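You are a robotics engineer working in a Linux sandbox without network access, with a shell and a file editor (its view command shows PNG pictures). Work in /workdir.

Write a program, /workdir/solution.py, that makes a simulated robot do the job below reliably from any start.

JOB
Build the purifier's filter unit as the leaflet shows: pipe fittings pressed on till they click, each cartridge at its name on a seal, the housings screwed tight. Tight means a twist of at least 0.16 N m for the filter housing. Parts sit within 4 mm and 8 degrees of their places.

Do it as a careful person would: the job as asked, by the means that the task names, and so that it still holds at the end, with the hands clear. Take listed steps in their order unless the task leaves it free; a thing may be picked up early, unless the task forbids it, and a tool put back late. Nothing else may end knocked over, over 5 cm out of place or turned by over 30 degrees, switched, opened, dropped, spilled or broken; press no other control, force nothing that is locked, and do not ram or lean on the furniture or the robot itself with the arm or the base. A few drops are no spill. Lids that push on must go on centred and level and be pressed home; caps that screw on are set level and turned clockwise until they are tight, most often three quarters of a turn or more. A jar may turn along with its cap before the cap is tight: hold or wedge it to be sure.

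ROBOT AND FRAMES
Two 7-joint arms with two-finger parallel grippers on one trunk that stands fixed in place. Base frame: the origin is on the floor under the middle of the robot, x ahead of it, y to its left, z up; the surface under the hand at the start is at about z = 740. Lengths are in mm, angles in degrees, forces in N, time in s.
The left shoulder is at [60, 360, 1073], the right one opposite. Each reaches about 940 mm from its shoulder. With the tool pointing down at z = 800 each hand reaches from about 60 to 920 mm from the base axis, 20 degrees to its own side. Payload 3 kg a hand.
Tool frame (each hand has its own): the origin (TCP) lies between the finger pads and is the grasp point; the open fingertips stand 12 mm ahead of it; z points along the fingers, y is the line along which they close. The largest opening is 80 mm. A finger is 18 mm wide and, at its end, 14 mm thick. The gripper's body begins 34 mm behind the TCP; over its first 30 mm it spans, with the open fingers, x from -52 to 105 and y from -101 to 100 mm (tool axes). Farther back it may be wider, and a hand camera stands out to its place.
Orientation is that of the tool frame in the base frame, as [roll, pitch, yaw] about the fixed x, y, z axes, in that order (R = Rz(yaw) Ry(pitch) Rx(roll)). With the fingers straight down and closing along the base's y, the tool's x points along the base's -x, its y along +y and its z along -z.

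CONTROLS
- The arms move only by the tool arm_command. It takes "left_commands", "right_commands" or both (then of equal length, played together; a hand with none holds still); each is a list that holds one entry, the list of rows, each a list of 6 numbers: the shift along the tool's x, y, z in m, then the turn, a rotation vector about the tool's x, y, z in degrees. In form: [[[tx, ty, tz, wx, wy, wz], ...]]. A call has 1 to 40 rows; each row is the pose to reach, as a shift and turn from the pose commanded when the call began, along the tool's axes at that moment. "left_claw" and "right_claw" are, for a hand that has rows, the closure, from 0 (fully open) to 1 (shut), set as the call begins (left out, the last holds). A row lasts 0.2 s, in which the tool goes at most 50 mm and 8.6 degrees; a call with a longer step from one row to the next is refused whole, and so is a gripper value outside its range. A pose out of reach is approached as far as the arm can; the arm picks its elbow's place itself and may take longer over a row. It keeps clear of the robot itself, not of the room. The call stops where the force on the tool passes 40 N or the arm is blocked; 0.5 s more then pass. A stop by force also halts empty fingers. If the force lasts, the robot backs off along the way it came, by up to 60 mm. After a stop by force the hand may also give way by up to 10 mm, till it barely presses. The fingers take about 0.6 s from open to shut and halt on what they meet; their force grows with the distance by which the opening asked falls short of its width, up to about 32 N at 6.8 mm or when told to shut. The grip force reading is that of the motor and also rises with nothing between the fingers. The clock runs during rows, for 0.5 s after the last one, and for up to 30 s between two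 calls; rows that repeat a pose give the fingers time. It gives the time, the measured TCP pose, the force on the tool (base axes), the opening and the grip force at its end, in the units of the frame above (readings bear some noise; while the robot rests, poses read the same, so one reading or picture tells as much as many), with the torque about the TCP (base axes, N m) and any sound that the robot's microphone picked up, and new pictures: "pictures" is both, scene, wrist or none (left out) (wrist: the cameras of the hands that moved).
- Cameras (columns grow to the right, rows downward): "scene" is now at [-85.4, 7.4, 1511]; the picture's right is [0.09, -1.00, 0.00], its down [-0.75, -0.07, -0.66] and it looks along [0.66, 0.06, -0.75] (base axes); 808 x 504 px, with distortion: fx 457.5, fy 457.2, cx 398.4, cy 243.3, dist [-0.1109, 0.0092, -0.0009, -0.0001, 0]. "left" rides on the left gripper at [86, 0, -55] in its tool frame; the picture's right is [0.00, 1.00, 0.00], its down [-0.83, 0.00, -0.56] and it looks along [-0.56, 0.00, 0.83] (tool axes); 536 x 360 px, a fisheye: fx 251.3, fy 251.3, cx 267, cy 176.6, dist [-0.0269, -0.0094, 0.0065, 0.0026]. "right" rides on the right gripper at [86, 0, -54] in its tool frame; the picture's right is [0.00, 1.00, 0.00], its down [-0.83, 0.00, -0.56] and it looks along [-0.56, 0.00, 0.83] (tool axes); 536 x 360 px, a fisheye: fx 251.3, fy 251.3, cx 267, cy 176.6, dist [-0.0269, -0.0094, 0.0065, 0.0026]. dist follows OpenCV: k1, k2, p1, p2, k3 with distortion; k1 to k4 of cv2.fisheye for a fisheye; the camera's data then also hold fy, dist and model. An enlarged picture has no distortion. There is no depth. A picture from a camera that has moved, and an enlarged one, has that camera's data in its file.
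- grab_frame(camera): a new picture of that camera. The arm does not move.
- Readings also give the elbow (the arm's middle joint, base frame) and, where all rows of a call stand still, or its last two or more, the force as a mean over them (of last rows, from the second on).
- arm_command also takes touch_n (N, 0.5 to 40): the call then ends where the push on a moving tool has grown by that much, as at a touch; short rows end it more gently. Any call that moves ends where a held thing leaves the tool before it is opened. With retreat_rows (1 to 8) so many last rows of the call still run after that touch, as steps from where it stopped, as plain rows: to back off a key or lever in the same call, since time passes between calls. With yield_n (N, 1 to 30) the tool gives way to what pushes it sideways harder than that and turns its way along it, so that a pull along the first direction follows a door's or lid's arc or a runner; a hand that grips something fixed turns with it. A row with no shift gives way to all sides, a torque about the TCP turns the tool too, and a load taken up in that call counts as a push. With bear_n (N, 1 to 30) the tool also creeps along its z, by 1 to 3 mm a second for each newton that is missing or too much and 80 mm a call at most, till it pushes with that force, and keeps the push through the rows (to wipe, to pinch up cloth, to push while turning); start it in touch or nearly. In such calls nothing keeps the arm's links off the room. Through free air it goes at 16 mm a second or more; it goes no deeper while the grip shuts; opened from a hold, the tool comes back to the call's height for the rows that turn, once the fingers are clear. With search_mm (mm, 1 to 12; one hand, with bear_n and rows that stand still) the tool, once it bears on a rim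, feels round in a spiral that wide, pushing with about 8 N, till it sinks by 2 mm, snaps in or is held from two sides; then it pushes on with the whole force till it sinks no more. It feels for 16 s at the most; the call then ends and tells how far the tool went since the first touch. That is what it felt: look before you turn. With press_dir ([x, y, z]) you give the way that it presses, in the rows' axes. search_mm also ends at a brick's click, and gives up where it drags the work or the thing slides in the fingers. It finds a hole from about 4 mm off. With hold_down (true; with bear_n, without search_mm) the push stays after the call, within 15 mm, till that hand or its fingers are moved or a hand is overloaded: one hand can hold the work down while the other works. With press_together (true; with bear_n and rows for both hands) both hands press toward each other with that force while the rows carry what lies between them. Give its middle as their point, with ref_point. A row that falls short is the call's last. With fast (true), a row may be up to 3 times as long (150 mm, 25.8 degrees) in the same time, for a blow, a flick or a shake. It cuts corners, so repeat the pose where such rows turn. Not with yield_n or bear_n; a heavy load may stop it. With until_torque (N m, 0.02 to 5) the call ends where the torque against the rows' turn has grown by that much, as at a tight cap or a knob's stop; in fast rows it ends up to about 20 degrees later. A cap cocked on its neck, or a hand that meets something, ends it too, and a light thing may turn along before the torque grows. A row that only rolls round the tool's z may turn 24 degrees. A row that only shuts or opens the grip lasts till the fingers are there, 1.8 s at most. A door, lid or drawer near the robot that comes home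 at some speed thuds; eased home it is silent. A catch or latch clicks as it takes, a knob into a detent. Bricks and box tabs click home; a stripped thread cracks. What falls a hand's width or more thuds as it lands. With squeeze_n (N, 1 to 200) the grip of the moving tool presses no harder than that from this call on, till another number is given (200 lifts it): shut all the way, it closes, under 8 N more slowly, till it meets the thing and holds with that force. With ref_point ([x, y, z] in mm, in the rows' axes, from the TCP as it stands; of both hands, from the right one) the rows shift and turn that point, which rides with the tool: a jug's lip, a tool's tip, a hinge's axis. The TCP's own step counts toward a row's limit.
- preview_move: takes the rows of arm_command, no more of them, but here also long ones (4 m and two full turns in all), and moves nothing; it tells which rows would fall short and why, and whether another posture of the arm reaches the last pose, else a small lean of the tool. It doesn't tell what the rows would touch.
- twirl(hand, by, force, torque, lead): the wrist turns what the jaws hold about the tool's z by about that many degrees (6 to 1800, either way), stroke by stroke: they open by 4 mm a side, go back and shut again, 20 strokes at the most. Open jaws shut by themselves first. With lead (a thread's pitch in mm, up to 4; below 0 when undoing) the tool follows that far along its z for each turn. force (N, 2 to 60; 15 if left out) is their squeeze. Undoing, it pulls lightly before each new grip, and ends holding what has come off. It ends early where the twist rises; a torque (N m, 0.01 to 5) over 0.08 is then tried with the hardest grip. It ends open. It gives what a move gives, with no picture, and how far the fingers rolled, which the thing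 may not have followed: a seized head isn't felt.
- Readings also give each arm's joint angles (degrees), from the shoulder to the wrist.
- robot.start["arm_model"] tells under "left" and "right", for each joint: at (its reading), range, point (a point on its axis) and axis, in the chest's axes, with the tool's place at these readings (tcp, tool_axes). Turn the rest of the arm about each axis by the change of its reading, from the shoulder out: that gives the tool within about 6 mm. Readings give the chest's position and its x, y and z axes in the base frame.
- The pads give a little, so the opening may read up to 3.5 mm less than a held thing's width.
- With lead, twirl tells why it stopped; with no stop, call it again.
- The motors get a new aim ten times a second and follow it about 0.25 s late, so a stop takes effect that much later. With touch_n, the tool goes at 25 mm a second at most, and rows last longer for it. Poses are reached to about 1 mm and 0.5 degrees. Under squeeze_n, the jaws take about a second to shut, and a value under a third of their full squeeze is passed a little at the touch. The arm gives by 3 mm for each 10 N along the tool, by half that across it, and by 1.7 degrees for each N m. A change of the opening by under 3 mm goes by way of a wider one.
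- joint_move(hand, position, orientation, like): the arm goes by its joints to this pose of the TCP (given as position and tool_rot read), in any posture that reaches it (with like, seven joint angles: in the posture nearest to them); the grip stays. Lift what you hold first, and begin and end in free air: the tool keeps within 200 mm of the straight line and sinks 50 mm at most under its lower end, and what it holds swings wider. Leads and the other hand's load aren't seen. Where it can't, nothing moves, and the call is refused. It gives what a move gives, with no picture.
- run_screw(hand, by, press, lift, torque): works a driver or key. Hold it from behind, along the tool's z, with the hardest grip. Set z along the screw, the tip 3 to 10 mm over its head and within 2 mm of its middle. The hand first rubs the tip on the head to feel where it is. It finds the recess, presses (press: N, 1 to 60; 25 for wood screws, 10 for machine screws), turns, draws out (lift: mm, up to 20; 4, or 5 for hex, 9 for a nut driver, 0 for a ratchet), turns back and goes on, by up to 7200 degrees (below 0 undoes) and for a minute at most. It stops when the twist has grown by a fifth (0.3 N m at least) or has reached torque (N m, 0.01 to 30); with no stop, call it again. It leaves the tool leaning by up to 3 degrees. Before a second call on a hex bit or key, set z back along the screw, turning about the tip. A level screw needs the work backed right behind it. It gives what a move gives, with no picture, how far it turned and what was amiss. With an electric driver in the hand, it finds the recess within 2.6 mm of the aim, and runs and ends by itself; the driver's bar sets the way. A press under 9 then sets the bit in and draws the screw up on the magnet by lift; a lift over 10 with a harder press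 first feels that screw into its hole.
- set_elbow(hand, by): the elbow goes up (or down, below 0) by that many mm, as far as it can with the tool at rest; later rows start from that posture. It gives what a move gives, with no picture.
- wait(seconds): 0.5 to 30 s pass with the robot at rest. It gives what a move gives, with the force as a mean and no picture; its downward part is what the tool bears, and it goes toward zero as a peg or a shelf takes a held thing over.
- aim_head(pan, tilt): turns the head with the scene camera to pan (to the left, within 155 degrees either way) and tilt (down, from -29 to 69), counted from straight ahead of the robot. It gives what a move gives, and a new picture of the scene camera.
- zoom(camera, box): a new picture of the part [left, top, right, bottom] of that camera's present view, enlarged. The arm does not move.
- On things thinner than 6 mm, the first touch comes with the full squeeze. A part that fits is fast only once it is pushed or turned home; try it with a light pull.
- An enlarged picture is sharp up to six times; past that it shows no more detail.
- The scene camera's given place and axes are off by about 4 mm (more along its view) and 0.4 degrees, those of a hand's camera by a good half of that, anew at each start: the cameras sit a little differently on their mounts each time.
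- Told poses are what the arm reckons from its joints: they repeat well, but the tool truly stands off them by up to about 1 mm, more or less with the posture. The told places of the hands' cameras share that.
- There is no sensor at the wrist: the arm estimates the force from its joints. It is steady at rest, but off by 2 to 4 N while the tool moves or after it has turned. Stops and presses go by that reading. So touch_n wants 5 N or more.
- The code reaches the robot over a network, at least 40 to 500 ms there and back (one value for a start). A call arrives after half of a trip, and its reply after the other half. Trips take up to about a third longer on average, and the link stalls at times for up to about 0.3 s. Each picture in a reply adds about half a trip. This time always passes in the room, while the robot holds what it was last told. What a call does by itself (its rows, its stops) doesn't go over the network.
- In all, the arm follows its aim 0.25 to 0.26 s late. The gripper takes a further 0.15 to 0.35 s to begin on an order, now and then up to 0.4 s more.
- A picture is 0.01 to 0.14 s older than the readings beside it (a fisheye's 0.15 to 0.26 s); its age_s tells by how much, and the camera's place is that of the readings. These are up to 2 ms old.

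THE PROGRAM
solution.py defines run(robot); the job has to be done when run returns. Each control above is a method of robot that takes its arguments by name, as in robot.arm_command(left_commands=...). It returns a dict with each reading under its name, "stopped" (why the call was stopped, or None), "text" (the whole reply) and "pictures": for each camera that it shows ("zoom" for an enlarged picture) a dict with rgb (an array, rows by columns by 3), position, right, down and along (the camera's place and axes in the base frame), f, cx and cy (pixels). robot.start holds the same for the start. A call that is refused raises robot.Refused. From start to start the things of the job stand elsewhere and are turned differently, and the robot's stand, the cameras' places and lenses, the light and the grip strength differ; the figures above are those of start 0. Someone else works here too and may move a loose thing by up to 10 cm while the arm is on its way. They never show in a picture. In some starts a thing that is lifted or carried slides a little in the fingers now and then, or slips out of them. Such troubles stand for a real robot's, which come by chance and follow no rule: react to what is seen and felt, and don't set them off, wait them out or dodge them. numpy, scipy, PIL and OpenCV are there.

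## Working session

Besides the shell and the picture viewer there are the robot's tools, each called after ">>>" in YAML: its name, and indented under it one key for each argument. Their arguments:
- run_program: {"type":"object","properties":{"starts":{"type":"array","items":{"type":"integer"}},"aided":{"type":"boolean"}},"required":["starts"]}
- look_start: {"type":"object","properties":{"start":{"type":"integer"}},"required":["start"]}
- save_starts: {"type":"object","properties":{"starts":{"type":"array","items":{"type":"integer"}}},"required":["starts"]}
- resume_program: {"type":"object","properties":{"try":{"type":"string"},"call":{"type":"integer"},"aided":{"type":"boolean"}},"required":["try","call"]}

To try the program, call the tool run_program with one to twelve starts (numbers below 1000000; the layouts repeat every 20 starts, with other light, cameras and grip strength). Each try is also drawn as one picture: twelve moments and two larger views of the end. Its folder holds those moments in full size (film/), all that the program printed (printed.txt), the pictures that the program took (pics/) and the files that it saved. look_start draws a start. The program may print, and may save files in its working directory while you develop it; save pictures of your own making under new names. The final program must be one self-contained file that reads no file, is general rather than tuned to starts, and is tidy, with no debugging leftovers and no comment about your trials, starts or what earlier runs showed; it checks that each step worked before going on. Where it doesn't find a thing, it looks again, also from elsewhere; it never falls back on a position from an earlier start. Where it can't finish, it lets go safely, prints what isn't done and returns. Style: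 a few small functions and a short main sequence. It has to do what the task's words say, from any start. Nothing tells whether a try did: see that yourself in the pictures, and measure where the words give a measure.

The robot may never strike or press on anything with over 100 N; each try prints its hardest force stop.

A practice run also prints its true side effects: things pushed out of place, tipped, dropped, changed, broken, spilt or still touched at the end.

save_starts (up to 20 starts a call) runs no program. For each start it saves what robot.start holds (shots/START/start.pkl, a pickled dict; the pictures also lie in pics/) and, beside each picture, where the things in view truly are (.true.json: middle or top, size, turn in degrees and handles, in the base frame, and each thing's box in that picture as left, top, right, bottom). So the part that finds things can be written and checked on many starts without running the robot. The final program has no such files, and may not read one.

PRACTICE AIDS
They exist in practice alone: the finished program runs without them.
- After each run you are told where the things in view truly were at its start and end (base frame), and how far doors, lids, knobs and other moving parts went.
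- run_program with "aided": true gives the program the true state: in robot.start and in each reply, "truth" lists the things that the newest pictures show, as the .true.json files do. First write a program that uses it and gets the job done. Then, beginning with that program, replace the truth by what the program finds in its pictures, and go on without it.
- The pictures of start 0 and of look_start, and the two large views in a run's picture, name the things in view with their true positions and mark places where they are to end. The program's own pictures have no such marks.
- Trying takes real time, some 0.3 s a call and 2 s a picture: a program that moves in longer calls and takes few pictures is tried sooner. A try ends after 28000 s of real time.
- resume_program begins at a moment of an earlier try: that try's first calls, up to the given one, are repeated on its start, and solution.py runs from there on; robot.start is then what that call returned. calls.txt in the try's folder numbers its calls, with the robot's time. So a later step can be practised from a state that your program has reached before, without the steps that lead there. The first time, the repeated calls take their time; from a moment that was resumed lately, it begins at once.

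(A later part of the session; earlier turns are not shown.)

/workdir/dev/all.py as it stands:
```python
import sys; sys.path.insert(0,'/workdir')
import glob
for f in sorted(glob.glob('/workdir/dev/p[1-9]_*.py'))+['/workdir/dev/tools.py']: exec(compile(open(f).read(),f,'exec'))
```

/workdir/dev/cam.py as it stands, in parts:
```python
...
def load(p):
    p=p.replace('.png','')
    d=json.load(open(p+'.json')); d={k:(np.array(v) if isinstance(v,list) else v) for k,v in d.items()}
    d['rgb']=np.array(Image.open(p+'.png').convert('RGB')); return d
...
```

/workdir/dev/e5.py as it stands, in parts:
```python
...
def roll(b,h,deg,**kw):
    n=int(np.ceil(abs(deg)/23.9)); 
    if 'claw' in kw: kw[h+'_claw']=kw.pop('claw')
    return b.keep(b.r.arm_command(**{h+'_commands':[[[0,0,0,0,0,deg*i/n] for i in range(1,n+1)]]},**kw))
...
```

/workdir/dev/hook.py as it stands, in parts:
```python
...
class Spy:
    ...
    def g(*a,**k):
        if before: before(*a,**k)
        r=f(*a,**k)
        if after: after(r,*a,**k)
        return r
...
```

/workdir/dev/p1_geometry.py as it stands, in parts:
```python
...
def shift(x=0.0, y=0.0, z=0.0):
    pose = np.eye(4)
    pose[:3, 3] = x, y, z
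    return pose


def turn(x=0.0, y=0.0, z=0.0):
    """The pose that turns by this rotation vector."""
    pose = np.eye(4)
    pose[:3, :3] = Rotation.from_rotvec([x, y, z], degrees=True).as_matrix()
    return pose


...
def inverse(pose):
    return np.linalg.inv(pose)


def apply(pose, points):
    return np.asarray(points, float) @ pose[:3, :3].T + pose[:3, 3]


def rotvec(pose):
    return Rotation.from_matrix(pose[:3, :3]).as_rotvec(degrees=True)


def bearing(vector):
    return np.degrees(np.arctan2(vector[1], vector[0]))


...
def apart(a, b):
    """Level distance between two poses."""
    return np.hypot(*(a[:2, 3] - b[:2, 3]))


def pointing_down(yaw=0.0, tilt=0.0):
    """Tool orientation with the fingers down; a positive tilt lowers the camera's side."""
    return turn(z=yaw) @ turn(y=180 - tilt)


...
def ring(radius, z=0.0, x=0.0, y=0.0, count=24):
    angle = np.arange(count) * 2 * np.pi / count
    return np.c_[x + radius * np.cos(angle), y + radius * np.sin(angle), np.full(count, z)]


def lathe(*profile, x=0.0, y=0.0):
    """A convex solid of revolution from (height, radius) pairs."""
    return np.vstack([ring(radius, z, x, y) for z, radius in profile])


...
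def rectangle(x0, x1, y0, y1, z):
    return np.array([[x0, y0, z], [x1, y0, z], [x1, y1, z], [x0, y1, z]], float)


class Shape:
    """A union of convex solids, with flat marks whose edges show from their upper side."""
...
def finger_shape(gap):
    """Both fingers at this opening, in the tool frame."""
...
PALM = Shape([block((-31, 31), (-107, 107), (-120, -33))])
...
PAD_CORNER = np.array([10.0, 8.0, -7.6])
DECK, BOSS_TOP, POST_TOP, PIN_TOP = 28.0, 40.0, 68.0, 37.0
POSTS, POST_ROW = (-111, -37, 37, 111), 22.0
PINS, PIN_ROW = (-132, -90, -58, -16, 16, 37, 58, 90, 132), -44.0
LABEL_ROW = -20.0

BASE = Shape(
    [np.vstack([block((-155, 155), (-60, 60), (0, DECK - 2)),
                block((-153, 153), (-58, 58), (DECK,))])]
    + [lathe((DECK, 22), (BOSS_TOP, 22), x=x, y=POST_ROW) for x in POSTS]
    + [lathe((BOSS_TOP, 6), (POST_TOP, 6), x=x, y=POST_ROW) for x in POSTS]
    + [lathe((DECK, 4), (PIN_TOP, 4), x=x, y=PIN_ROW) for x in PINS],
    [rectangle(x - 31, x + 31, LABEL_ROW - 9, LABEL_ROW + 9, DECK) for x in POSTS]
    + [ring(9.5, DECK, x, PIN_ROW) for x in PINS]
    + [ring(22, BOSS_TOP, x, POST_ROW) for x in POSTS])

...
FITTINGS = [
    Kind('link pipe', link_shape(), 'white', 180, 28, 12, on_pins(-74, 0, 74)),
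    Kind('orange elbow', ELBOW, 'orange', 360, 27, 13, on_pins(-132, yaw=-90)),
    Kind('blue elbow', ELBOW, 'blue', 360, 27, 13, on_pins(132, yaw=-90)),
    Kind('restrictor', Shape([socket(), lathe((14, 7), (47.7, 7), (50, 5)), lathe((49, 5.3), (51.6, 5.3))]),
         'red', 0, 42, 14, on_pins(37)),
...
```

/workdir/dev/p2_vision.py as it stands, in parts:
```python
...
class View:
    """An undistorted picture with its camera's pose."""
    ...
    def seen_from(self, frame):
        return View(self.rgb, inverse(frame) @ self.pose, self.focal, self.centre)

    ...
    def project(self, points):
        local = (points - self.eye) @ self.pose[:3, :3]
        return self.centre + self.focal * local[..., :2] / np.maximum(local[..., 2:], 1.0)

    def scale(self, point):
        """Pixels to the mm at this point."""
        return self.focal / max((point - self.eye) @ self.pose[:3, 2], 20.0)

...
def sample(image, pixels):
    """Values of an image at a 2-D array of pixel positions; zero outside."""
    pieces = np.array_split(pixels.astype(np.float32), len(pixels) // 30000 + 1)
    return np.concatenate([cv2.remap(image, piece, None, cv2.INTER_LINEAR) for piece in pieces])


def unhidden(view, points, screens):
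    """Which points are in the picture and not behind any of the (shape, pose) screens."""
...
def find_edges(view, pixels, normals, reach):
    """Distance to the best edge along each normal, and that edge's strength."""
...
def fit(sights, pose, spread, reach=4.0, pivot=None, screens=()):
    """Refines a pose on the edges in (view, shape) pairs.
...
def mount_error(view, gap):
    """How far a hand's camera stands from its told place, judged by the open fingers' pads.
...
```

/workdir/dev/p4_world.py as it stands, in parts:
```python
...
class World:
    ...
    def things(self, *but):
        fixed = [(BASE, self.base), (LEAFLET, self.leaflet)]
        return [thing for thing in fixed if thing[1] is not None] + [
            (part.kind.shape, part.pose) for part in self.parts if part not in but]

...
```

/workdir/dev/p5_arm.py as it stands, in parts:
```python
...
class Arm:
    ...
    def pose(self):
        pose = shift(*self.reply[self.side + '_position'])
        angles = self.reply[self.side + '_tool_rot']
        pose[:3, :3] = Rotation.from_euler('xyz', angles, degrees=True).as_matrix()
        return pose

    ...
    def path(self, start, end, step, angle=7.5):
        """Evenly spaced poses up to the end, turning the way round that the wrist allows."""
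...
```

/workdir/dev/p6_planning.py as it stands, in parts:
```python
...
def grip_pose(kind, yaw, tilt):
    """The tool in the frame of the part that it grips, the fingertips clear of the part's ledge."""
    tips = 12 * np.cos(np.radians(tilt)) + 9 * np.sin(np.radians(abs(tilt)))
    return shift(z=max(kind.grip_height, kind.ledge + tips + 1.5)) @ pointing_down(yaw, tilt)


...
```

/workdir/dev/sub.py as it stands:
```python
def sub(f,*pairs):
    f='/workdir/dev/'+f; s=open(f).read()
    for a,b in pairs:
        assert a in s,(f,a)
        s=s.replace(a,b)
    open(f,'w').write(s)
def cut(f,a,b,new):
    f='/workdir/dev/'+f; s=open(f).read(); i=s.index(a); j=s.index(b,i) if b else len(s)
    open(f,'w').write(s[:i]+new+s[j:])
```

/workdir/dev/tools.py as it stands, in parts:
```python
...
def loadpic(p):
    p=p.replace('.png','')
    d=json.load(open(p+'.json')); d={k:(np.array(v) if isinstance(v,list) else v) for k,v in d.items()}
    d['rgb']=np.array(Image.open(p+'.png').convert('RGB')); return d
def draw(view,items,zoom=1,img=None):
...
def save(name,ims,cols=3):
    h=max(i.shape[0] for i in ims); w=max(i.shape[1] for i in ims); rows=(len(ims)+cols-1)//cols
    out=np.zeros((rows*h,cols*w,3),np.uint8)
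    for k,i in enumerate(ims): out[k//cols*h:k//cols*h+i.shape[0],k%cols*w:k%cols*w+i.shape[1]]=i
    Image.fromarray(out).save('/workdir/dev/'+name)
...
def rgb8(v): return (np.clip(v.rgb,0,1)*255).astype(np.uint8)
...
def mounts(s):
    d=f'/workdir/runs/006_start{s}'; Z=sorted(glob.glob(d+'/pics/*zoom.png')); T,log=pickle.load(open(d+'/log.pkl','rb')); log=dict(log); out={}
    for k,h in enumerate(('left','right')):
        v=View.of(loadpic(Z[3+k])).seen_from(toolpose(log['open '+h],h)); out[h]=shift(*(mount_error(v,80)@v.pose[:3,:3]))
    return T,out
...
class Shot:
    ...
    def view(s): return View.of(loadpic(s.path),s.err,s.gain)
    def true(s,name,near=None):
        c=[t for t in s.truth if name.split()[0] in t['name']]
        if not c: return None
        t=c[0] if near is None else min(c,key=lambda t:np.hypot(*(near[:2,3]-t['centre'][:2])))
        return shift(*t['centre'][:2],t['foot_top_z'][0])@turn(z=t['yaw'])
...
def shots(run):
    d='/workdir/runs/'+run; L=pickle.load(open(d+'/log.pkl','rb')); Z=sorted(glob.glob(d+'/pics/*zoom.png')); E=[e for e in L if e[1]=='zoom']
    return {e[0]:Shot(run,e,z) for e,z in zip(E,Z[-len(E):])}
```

View /workdir/dev/a.png

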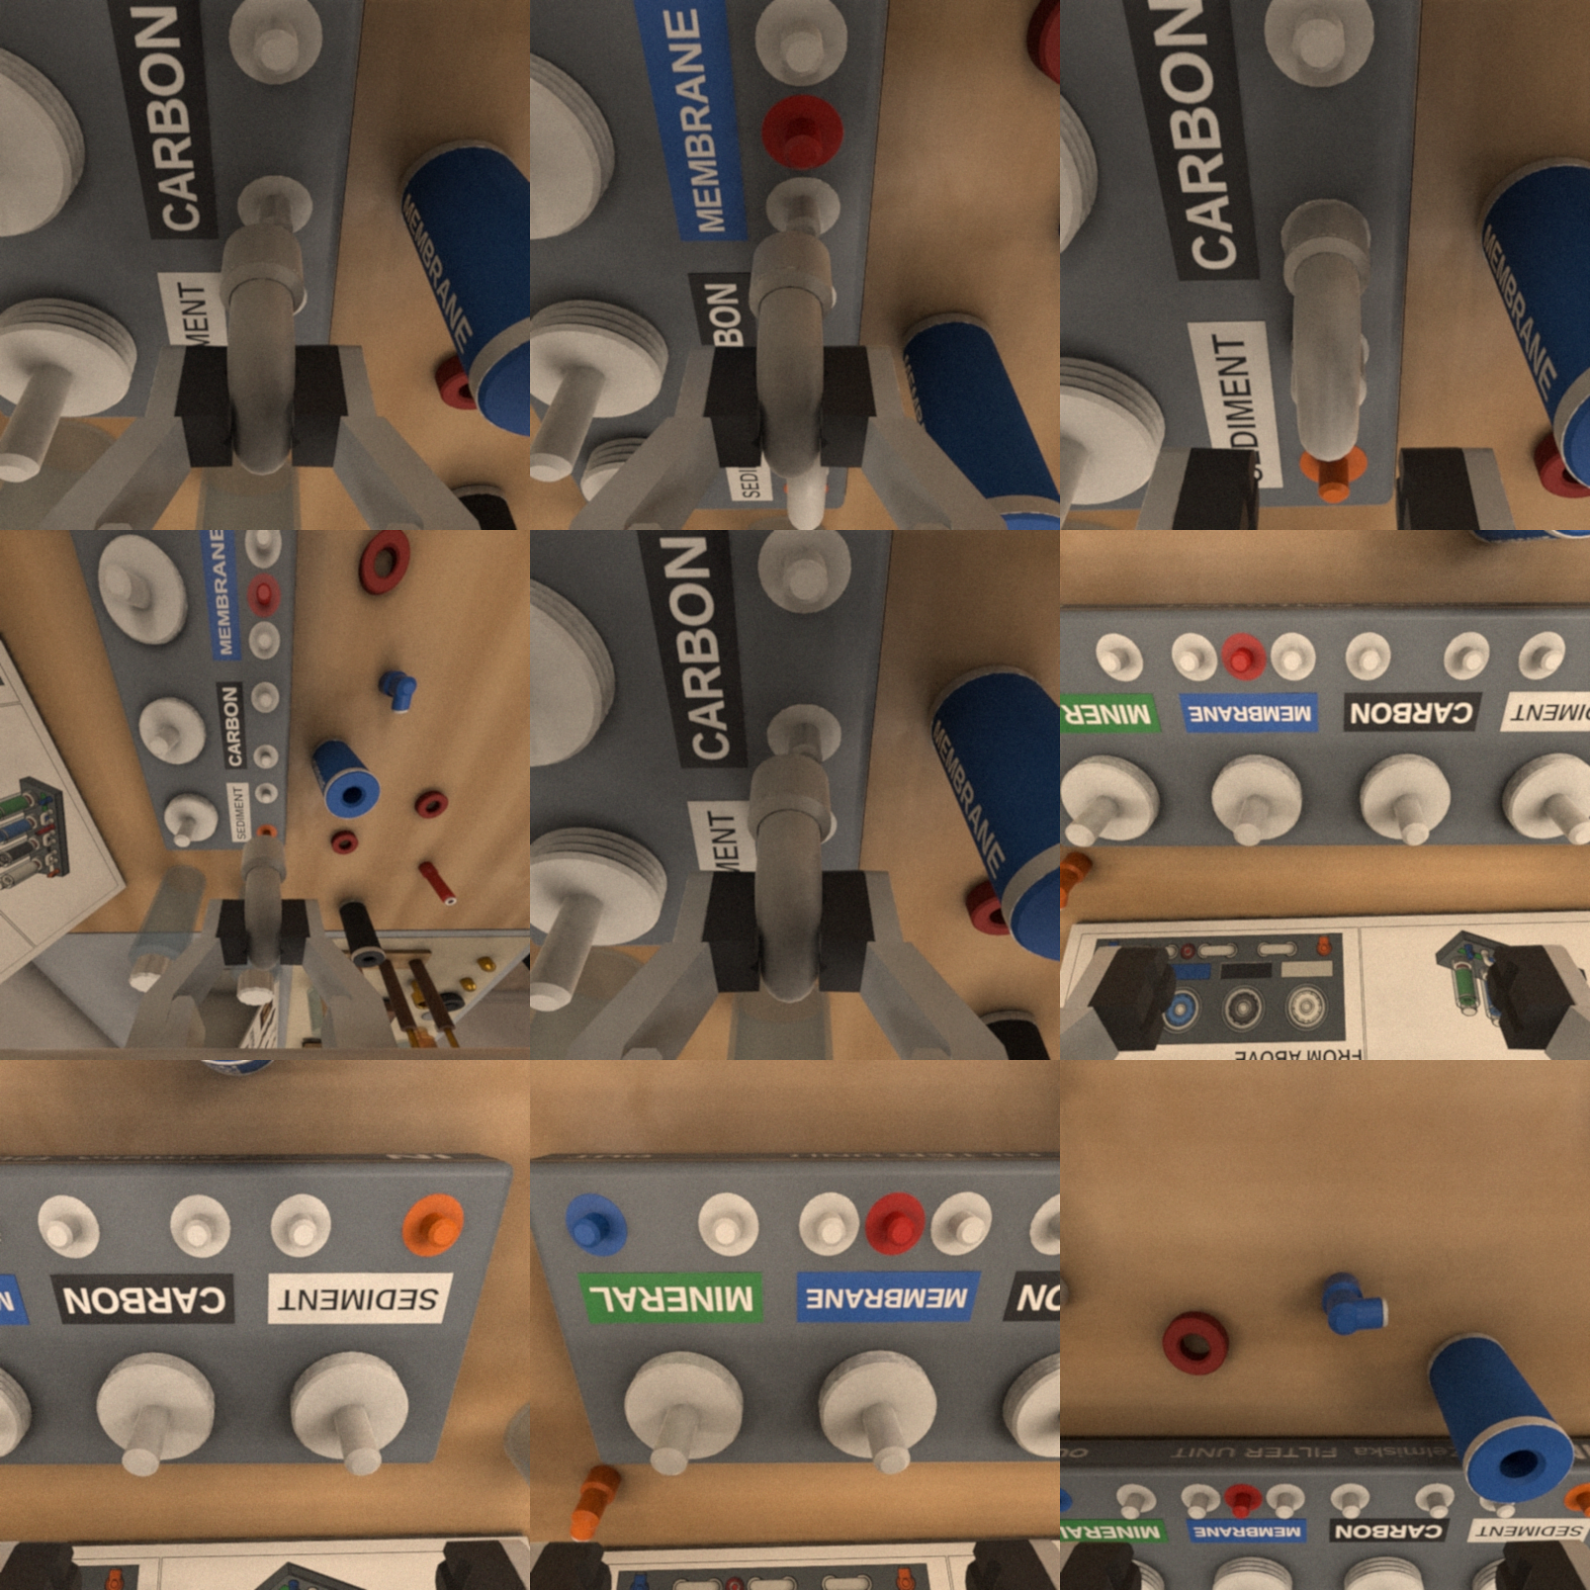

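```bash
cd /workdir; cat > dev/t14.py <<'EOF'
exec(open('/workdir/dev/all.py').read())
from scipy.optimize import least_squares
T,M=mounts(0); S=shots('010_start0'); B=shift(683,13,740)@turn(z=-90)
V=[(S[n].view.seen_from(B),[(s,inverse(B)@p) for s,p in S[n].screens+S[n].world.things()[2:]],'r%d'%n) for n in (23,26,110,133,117,130)]
V+=[(View.of(loadpic(f'runs/003_start0/pics/{n}_zoom'),M['left']).seen_from(B),[],'l'+n) for n in ('004','006','008')]
P0=dict(pin_row=-42,ring_r=9.5,ring_z=28.3,pin_r=4.3,pin_top=38,lab_row=-17,lab_w=31.5,lab_h=9,lab_z=28,post_row=22,boss_r=21,boss_top=40,post_r=5.5,post_top=68,pitch=74,p1=16,p2=132,hy=60,hx=155)
names=list(P0)
def curves(p):
    p=dict(zip(names,p)); posts=np.array([-1.5,-.5,.5,1.5])*p['pitch']; d=p['pitch']
    pins=[-p['p2'],-d-p['p1'],-d+p['p1'],-p['p1'],p['p1'],d/2,d-p['p1'],d+p['p1'],p['p2']]
    def rect(x0,x1,y0,y1,z):
        c=rectangle(x0,x1,y0,y1,z); return np.vstack([np.linspace(c[i],c[(i+1)%4],22)[2:-2] for i in range(4)])
    C=[('ring',ring(p['ring_r'],p['ring_z'],x,p['pin_row'],48)) for x in pins]
    C+=[('pin',ring(p['pin_r'],p['pin_top'],x,p['pin_row'],24)) for x in pins]
    C+=[('lab',rect(x-p['lab_w'],x+p['lab_w'],p['lab_row']-p['lab_h'],p['lab_row']+p['lab_h'],p['lab_z'])) for x in posts]
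    C+=[('boss',ring(p['boss_r'],p['boss_top'],x,p['post_row'],72)) for x in posts]
    C+=[('post',ring(p['post_r'],p['post_top'],x,p['post_row'],24)) for x in posts]
    return C
def stack(p): return np.vstack([c for _,c in curves(p)])
p=np.array(list(P0.values()),float); off=np.zeros((len(V),6))
lab=np.concatenate([[k]*len(c) for k,c in curves(p)])
def mv(o,v): return shift(*o[:3])@shift(*v.eye)@turn(*o[3:])@shift(*-v.eye)
for reach in (4,3,2,1.2,0.8,0.6):
    obs=[]
    for (v,scr,nm),o in zip(V,off):
        C=[apply(mv(o,v),c) for _,c in curves(p)]; pts=np.vstack(C); px=v.project(pts)
        t=np.vstack([np.roll(v.project(c),-1,0)-np.roll(v.project(c),1,0) for c in C]); n=t@[[0,-1],[1,0]]; n/=np.linalg.norm(n,axis=1)[:,None]
        keep=unhidden(v,pts+[0,0,.5],scr+[(Shape(BASE.solids[1:9]),np.eye(4))])&(np.linalg.norm(pts-v.eye,axis=1)<230)
        sc=v.scale(pts[keep].mean(0)); g,s=find_edges(v,px[keep],n[keep],max(2.5,reach*sc))
        obs.append((keep,px[keep]+g[:,None]*n[keep],n[keep],np.clip(s/0.15,0,1),sc))
    def res(x):
        q=x[:len(p)]; o=x[len(p):].reshape(-1,6); pts=stack(q); R=[]
        for (v,_,_),oo,(keep,e,n,w,sc) in zip(V,o,obs): R.append(((v.project(apply(mv(oo,v),pts[keep]))-e)*n).sum(1)/sc*w/(reach/3))
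        return np.r_[np.concatenate(R),(o/[.5,.5,.5,.2,.2,.2]).ravel()*0.7,(q-list(P0.values()))/10]
    r=least_squares(res,np.r_[p,off.ravel()],loss='cauchy',max_nfev=12); p=r.x[:len(p)]; off=r.x[len(p):].reshape(-1,6)
print({k:round(x,2) for k,x in zip(names,p)})
for (v,_,nm),o in zip(V,off): print(nm,o)
ims=[]
for (v,scr,nm),o,ob in zip(V,off,obs):
    im=rgb8(v).copy()
    for u,w in v.project(apply(mv(o,v),stack(p)[ob[0]])): cv2.circle(im,(round(u),round(w)),1,(0,255,255),-1)
    ims.append(im)
save('a.png',[ims[i] for i in (0,2,3,4,6,7)],3)
EOF
python3 dev/t14.py
```

```text
{'pin_row': np.float64(-39.92), 'ring_r': np.float64(9.58), 'ring_z': np.float64(29.1), 'pin_r': np.float64(4.2), 'pin_top': np.float64(38.47), 'lab_row': np.float64(-15.91), 'lab_w': np.float64(31.06), 'lab_h': np.float64(9.05), 'lab_z': np.float64(29.04), 'post_row': np.float64(26.12), 'boss_r': np.float64(22.13), 'boss_top': np.float64(39.26), 'post_r': np.float64(6.1), 'post_top': np.float64(66.8), 'pitch': np.float64(74.02), 'p1': np.float64(16.0), 'p2': np.float64(131.97), 'hy': np.float64(60.0), 'hx': np.float64(155.0)}
r23 [-1.17  0.63 -0.19  0.08 -0.06 -0.08]
r26 [-1.03  0.23 -0.42  0.12  0.13 -0.1 ]
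r110 [-0.67  0.26  0.13  0.11  0.01  0.04]
r133 [-0.98 -0.08 -0.55  0.29 -0.2   0.07]
r117 [-0.9  -0.29  0.07  0.23 -0.13  0.11]
r130 [-0.46  0.59 -0.27  0.04 -0.08  0.1 ]
l004 [-0.22 -1.24  0.29  0.06 -0.13  0.17]
l006 [-0.13 -1.42  0.4  -0.12  0.09  0.23]
l008 [ 0.24 -2.55  0.44 -0.03 -0.24  0.08]
```

View /workdir/dev/a.png

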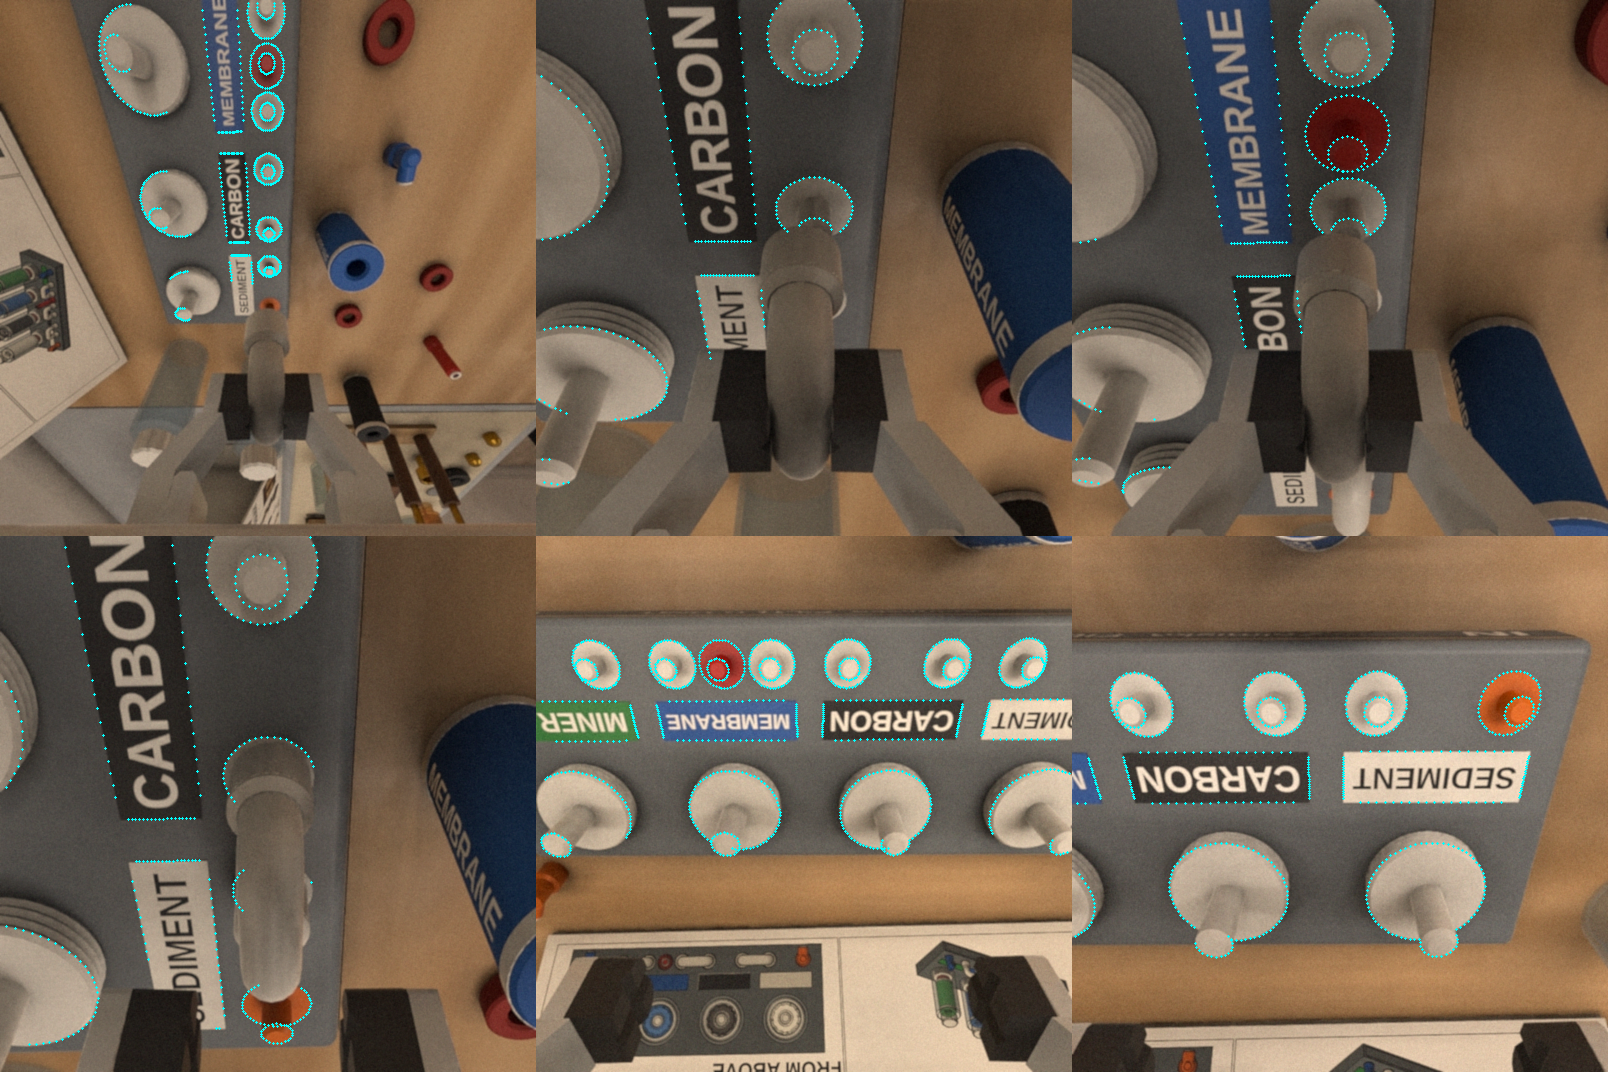

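```bash
cd /workdir; cat >> dev/t14.py <<'EOF'
for n in (23,26,110,117,133):
    print(n,[(t['name'],t['centre'],t['yaw'],t.get('size')) for t in S[n].truth if 'base' in t['name'] or 'link' in t['name']])
# rectify at the deck
ims=[]
for (v,scr,nm),o in zip(V,off):
    vv,uu=np.meshgrid(np.arange(75,-75,-.4),np.arange(-165,165,.4),indexing='ij')
    im=rgb8(View(sample(v.rgb,v.project(apply(mv(o,v),np.dstack([uu,vv,uu*0+28.5])))),np.eye(4),1,(0,0))).copy()
    for y in (-60,-56,60,64): cv2.line(im,(0,round((75-y)*2.5)),(825,round((75-y)*2.5)),(0,255,255) if abs(y)==60 else (255,255,0),1)
    for x in (-155,155): cv2.line(im,(round((x+165)*2.5),0),(round((x+165)*2.5),375),(0,255,255),1)
    ims.append(im)
save('a.png',[ims[i] for i in (0,5,2,4,6,7,8)],2)
EOF
python3 dev/t14.py | tail -5; grep -h -i "base\|link" runs/005_start0/printed.txt | head -10; cat shots/0/pics/000_scene.true.json | head -c 900
```

```text
23 [('filter base', [683.0, 13.0, 774.0], -90.0, [310.0, 120.0, 68.0]), ('link pipe', [528.0, -103.0, 757.0], 5.0, [49.0, 17.0, 34.0]), ('link pipe', [642.0, 86.0, 899.0], 90.0, [49.0, 17.0, 34.0]), ('link pipe', [470.0, -103.0, 757.0], -95.0, [49.0, 17.0, 34.0])]
26 [('filter base', [683.0, 13.0, 774.0], -90.0, [310.0, 120.0, 68.0]), ('link pipe', [528.0, -103.0, 757.0], 5.0, [49.0, 17.0, 34.0]), ('link pipe', [645.0, 88.0, 803.0], 90.0, [49.0, 17.0, 34.0]), ('link pipe', [470.0, -103.0, 757.0], -95.0, [49.0, 17.0, 34.0])]
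110 [('filter base', [683.0, 13.0, 774.0], -90.0, [310.0, 120.0, 68.0]), ('link pipe', [528.0, -103.0, 757.0], 5.0, [49.0, 17.0, 34.0]), ('link pipe', [644.0, 87.0, 804.0], 90.0, [49.0, 17.0, 34.0]), ('link pipe', [470.0, -103.0, 757.0], -95.0, [49.0, 17.0, 34.0])]
117 [('filter base', [683.0, 13.0, 774.0], -90.0, [310.0, 120.0, 68.0]), ('link pipe', [528.0, -103.0, 757.0], 5.0, [49.0, 17.0, 34.0]), ('link pipe', [640.0, 87.0, 785.0], 89.0, [49.0, 17.0, 34.0]), ('link pipe', [470.0, -103.0, 757.0], -95.0, [49.0, 17.0, 34.0])]
133 [('filter base', [683.0, 13.0, 774.0], -90.0, [310.0, 120.0, 68.0]), ('link pipe', [644.0, 14.0, 804.0], 89.0, [49.0, 17.0, 34.0]), ('link pipe', [640.0, 87.0, 785.0], 89.0, [49.0, 17.0, 34.0]), ('link pipe', [470.0, -103.0, 757.0], -95.0, [49.0, 17.0, 34.0])]
{"time_s": 0.0, "things": [{"name": "filter base", "centre": [683.0, 13.0, 774.0], "size": [310.0, 120.0, 68.0], "yaw": -90.0, "tilt": 0, "foot_top_z": [740.0, 808.0], "box": [358, 183, 496, 237]}, {"name": "rubber seal", "centre": [479.0, 130.0, 745.0], "size": [28.0, 28.0, 10.0], "yaw": -145.0, "tilt": 0, "foot_top_z": [740.0, 750.0], "box": [359, 273, 373, 285]}, {"name": "sediment cartridge", "centre": [569.0, -233.0, 776.0], "size": [36.0, 36.0, 72.0], "yaw": -21.0, "tilt": 0, "foot_top_z": [740.0, 812.0], "box": [529, 233, 554, 268]}, {"name": "rubber seal", "centre": [568.0, -41.0, 745.0], "size": [28.0, 28.0, 10.0], "yaw": 40.0, "tilt": 0, "foot_top_z": [740.0, 750.0], "box": [442, 247, 456, 259]}, {"name": "carbon cartridge", "centre": [527.0, 293.0, 776.0], "size": [36.0, 36.0, 72.0], "yaw": -108.0, "tilt": 0, "foot_top_z": [740.0, 812.0], "box": [281, 228, 304, 262]}, {"name":
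```

View /workdir/dev/a.png

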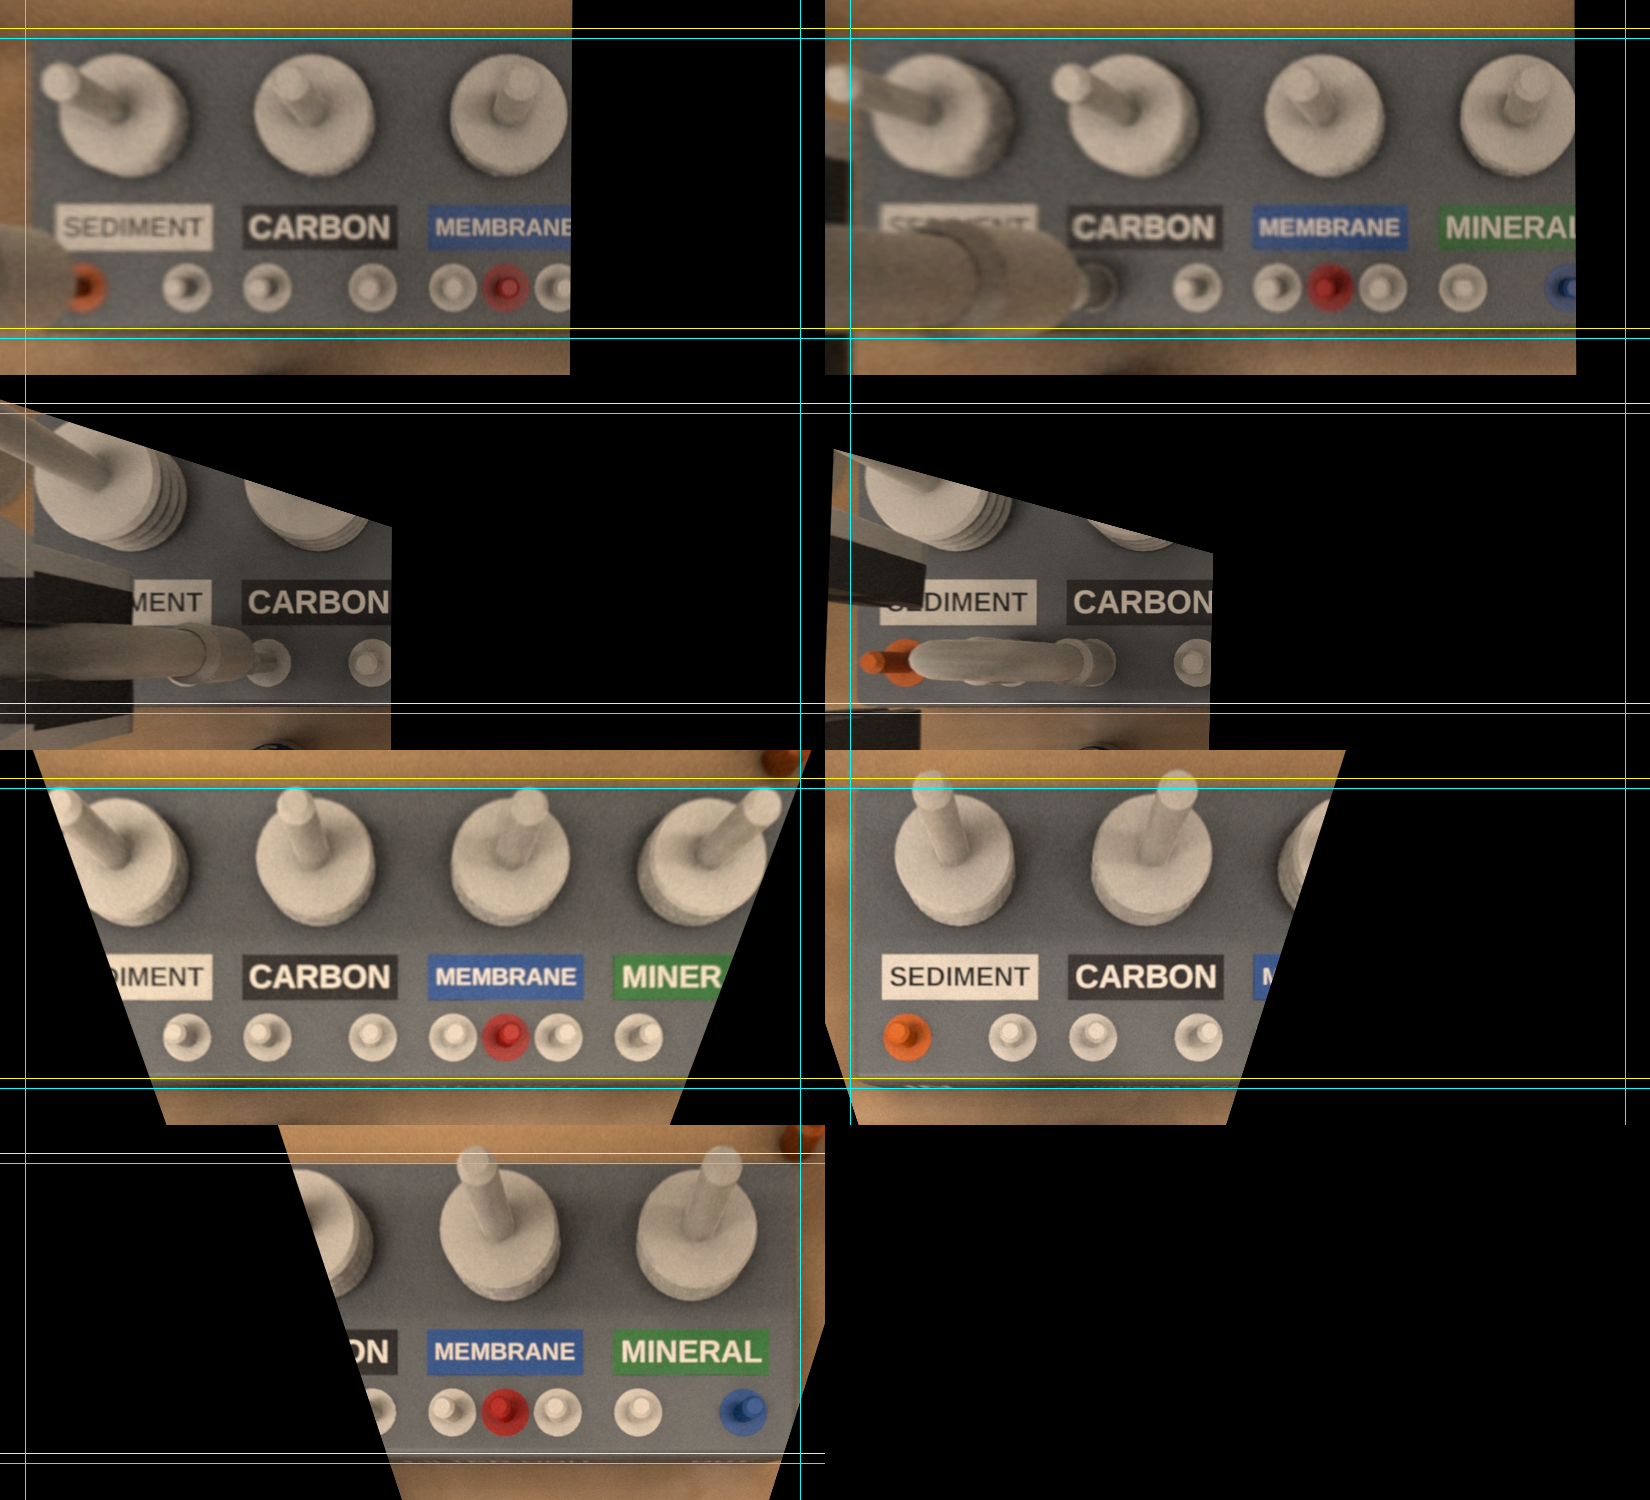

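```bash
cd /workdir/dev; python3 - <<'EOF'
from sub import *
sub('p1_geometry.py',('POST_TOP, PIN_TOP = 28.0, 40.0, 68.0, 37.0','POST_TOP, PIN_TOP = 28.0, 40.0, 68.0, 39.0'),('111), 22.0','111), 24.0'),('132), -44.0','132), -42.0'),('LABEL_ROW = -20.0','LABEL_ROW = -18.0'),
('''LABEL_ROW + 9, DECK) for''','''LABEL_ROW + 9, DECK + 0.6) for'''),('ring(9.5, DECK, x, PIN_ROW)','ring(9.5, DECK + 0.6, x, PIN_ROW)'),('ring(22, BOSS_TOP, x, POST_ROW)','ring(22, BOSS_TOP - 1, x, POST_ROW)'),
('lathe((DECK, 22), (BOSS_TOP, 22), x=x, y=POST_ROW)','lathe((DECK, 22), (BOSS_TOP - 1, 22), (BOSS_TOP, 21), x=x, y=POST_ROW)'),
('lathe((BOSS_TOP, 6), (POST_TOP, 6), x=x, y=POST_ROW)','lathe((BOSS_TOP, 6), (POST_TOP - 1, 6), (POST_TOP, 5), x=x, y=POST_ROW)'),
('lathe((DECK, 4), (PIN_TOP, 4), x=x, y=PIN_ROW)','lathe((DECK, 4.2), (PIN_TOP - 1, 4.2), (PIN_TOP, 3.2), x=x, y=PIN_ROW)'))
EOF
cd ..; cat > dev/t15.py <<'EOF'
exec(open('/workdir/dev/all.py').read())
S=shots('010_start0'); B=shift(683,13,740)@turn(z=-90)
for n,s in S.items():
    if s.cam=='scene' or apart(s.tool,B)>200: continue
    w=s.world; scr=s.screens+w.things()[2:]
    P,sup=fit([(s.view,BASE)],B,[3,3,.7,0,0,1],4,s.tool[:3,3]*[1,1,0]+[0,0,768],scr)
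    P,sup=fit([(s.view,BASE)],P,[3,3,.7,0,0,1],2.5,s.tool[:3,3]*[1,1,0]+[0,0,768],scr)
    at=apply(inverse(B),s.tool[:3,3])*[1,1,0]
    out=f'{n} {s.cam[0]} z{s.tool[2,3]:.0f} yaw{bearing(s.tool[:,1])-90:.0f} base err {apply(P,at)-apply(B,at)} {bearing(P[:,0])+90:.2f} sup {sup:.2f}'
    if s.load:
        k=s.load.kind; t=s.true(k.name,s.tool)
        L,sup=fit([(s.view.seen_from(s.tool),k.shape)],inverse(grip_pose(k,0,0))@turn(z=180*(s.load.pose[0,0]>0)),[1,.5,2,.5,1,3],3,np.zeros(3),[(finger_shape(round(s.gap)),np.eye(4)),(PALM,np.eye(4))])
        out+=f' | told-true {(s.tool[:3,3]-t[:3,3])} load {L[:3,3]} {sup:.2f}'
    print(out)
print(S[110].err[:3,3],S[148].err[:3,3])
EOF
python3 dev/t15.py
```

```text
7 l z991 yaw0 base err [-3.05 -0.47  0.07] 0.34 sup 0.85
10 r z990 yaw0 base err [ 0.47 -0.32  1.51] 0.03 sup 0.90
23 r z910 yaw89 base err [ 3.08  0.94 -0.27] -0.05 sup 0.95 | told-true [ 0.1  0.4 28.2] load [-0.15 -0.26 26.87] 0.36
26 r z814 yaw89 base err [ 2.56  1.3  -0.  ] 0.17 sup 0.98 | told-true [ 0.  -0.3 28.1] load [-0.54 -0.7  27.57] 0.32
52 r z910 yaw-270 base err [ 3.08  0.66 -0.29] -0.00 sup 0.95 | told-true [ 0.3  1.1 28. ] load [ 0.15 -0.17 27.22] 0.27
55 r z814 yaw90 base err [2.62 1.   0.07] 0.21 sup 0.99 | told-true [ 0.3  0.8 27.5] load [-0.05 -0.44 27.7 ] 0.31
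82 r z911 yaw90 base err [ 2.42  0.31 -0.39] 0.08 sup 0.95 | told-true [-0.2  1.4 27.9] load [ 0.04 -0.3  28.  ] 0.35
85 r z814 yaw-270 base err [2.17 1.28 0.13] 0.14 sup 0.96 | told-true [ 0.6  0.8 27.4] load [-0.16 -0.35 27.1 ] 0.35
107 r z912 yaw90 base err [ 2.41  0.69 -0.38] 0.06 sup 0.95 | told-true [-0.2  0.8 28.6] load [ 0.03 -0.24 28.04] 0.36
110 r z815 yaw90 base err [2.39 0.77 0.3 ] 0.31 sup 0.99 | told-true [-0.3  0.8 27.8] load [ 0.   -0.25 28.03] 0.29
117 r z826 yaw89 base err [1.97 0.7  0.31] 0.29 sup 0.97
121 r z890 yaw5 base err [ 2.22 -0.98 -1.  ] 0.24 sup 0.94
124 r z793 yaw5 base err [0. 0. 0.] 0.00 sup 0.00
130 r z910 yaw-270 base err [ 2.66  0.29 -0.51] 0.14 sup 0.94 | told-true [ 0.3 -0.4 28.1] load [ 0.16 -0.38 27.78] 0.36
133 r z815 yaw89 base err [ 2.55  0.98 -0.86] 0.08 sup 0.90 | told-true [-0.2 -0.3 28.1] load [-0.15 -0.27 28.3 ] 0.29
[ 0.04 -1.08  2.28] [-0.94  2.58  1.8 ]
```

```bash
cd /workdir; cat > dev/t16.py <<'EOF'
exec(open('/workdir/dev/all.py').read())
S=shots('010_start0'); B=shift(683,13,740)@turn(z=-90)
ims=[]
for n in (110,117,26):
    s=S[n]; v=s.view
    print(n,s.tool[:3,3],rotvec(inverse(pointing_down(90))@s.tool),'eye in tool',apply(inverse(s.tool),v.eye),v.focal,v.centre,s.kw)
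    L=s.true('link',s.tool)
    ims.append(draw(v,[(BASE,B),(FITTINGS[0].shape,L)]))
    print(json.load(open(s.path.replace('.png','.json'))))
save('a.png',ims)
EOF
python3 dev/t16.py
```

```text
110 [643.7  87.8 814.8] [0.1 0.  0.1] eye in tool [ 84.11  -1.2  -53.11] 475.4 [272.1 207.4] {'camera': 'right', 'box': [151, 85, 380, 313]}
{'position': [644.7, 3.3, 870.4], 'right': [-1.0, 0.0024, -0.0004], 'down': [0.0018, 0.8262, 0.5633], 'along': [0.0018, 0.5633, -0.8262], 'f': 475.4, 'cx': 272.1, 'cy': 207.4, 'age_s': 0.211}
117 [640.7  88.7 825.5] [-0.4  0.3  1. ] eye in tool [ 83.89  -1.13 -53.28] 610.1 [278.7 271.2] {'camera': 'right', 'box': [166, 78, 361, 273]}
{'position': [640.8, 4.7, 881.7], 'right': [-0.9998, 0.0173, 0.0083], 'down': [0.019, 0.8291, 0.5588], 'along': [0.0028, 0.5589, -0.8293], 'f': 610.1, 'cx': 278.7, 'cy': 271.2, 'age_s': 0.201}
26 [645.   87.7 814.1] [-0.1  0.1  0.5] eye in tool [ 83.8   -0.8  -53.27] 473.4 [269.2 203.5] {'camera': 'right', 'box': [152, 86, 381, 315]}
{'position': [645.2, 3.6, 870.0], 'right': [-1.0, 0.0095, 0.0024], 'down': [0.0092, 0.8279, 0.5608], 'along': [0.0034, 0.5608, -0.828], 'f': 473.4, 'cx': 269.2, 'cy': 203.5, 'age_s': 0.183}
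```

View /workdir/dev/a.png

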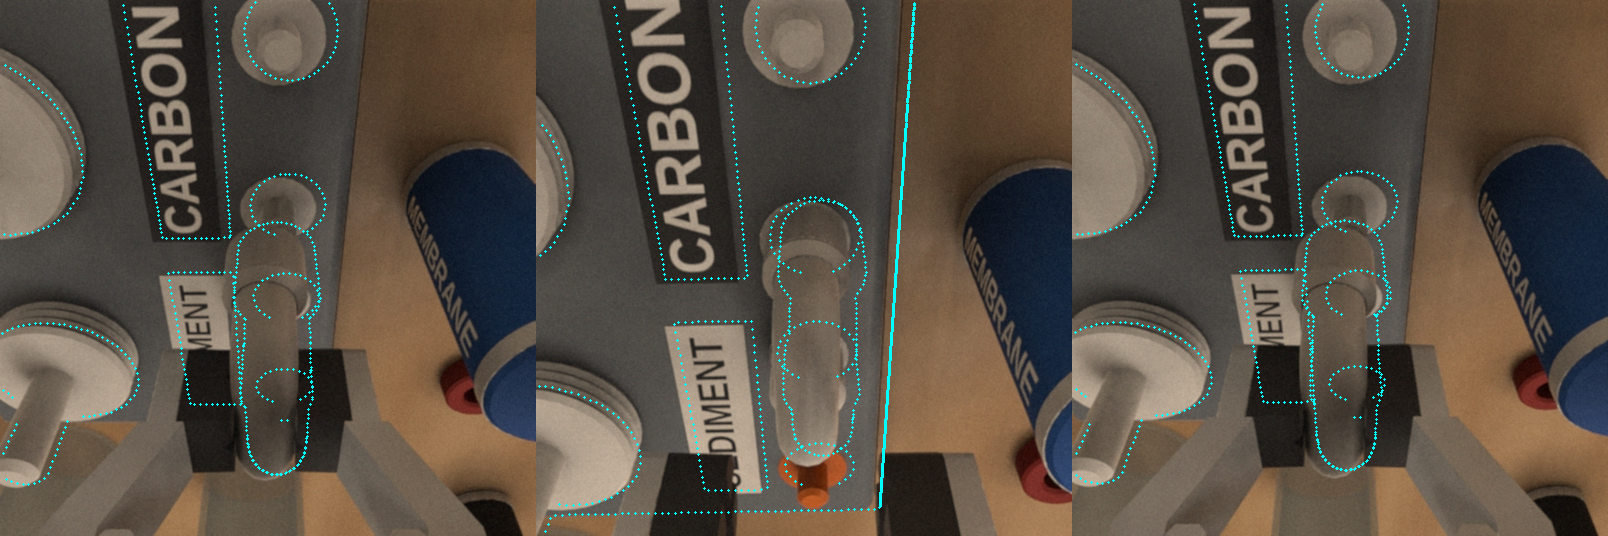

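```bash
cd /workdir; cat > dev/t16.py <<'EOF'
exec(open('/workdir/dev/all.py').read())
S=shots('010_start0')
ims=[]
for n in (7,10,17,117,110,148):
    s=S[n]; raw=View.of(loadpic(s.path),np.eye(4),s.gain).seen_from(s.tool); v=raw
    print(n,s.gap,v.eye,rotvec(v.pose),mount_error(raw,s.gap+0.4*(s.gap<12)),s.err[:3,3])
    im=rgb8(v).copy(); im=np.clip((im/255.)**0.6*255,0,255).astype(np.uint8)
    for sd in (-1,1):
        for p in ([10,sd*(s.gap/2+8),-7.6],[10,sd*(s.gap/2),-7.6],[10,sd*(s.gap/2),12],[-10,sd*s.gap/2,12]):
            u,w=v.project(np.array(p,float)); cv2.circle(im,(round(u),round(w)),2,(0,255,255),-1)
    ims.append(im)
save('a.png',ims)
EOF
python3 dev/t16.py
```

```text
7 80.0 [ 86.71   0.8  -54.35] [-26.73 -26.77  87.11] [-3.14 -0.94  0.04] [0. 0. 0.]
10 80.0 [ 84.9   1.5 -55.7] [-26.8  -26.78  87.16] [-0.39  0.04  2.49] [0. 0. 0.]
17 23.6 [ 84.27   0.41 -55.05] [-26.76 -26.75  87.09] [-2.71  0.9   3.51] [ 0.04 -1.08  2.28]
117 23.6 [ 84.28  -1.18 -55.77] [-26.91 -26.79  87.08] [-2.54  2.45  4.4 ] [ 0.04 -1.08  2.28]
110 11.6 [ 84.5   -1.24 -55.6 ] [-26.91 -26.81  87.12] [-3.31  2.59  4.57] [ 0.04 -1.08  2.28]
148 23.8 [ 86.44  -1.44 -54.5 ] [-26.77 -26.79  87.08] [-5.02  1.31  1.35] [-0.94  2.58  1.8 ]
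```

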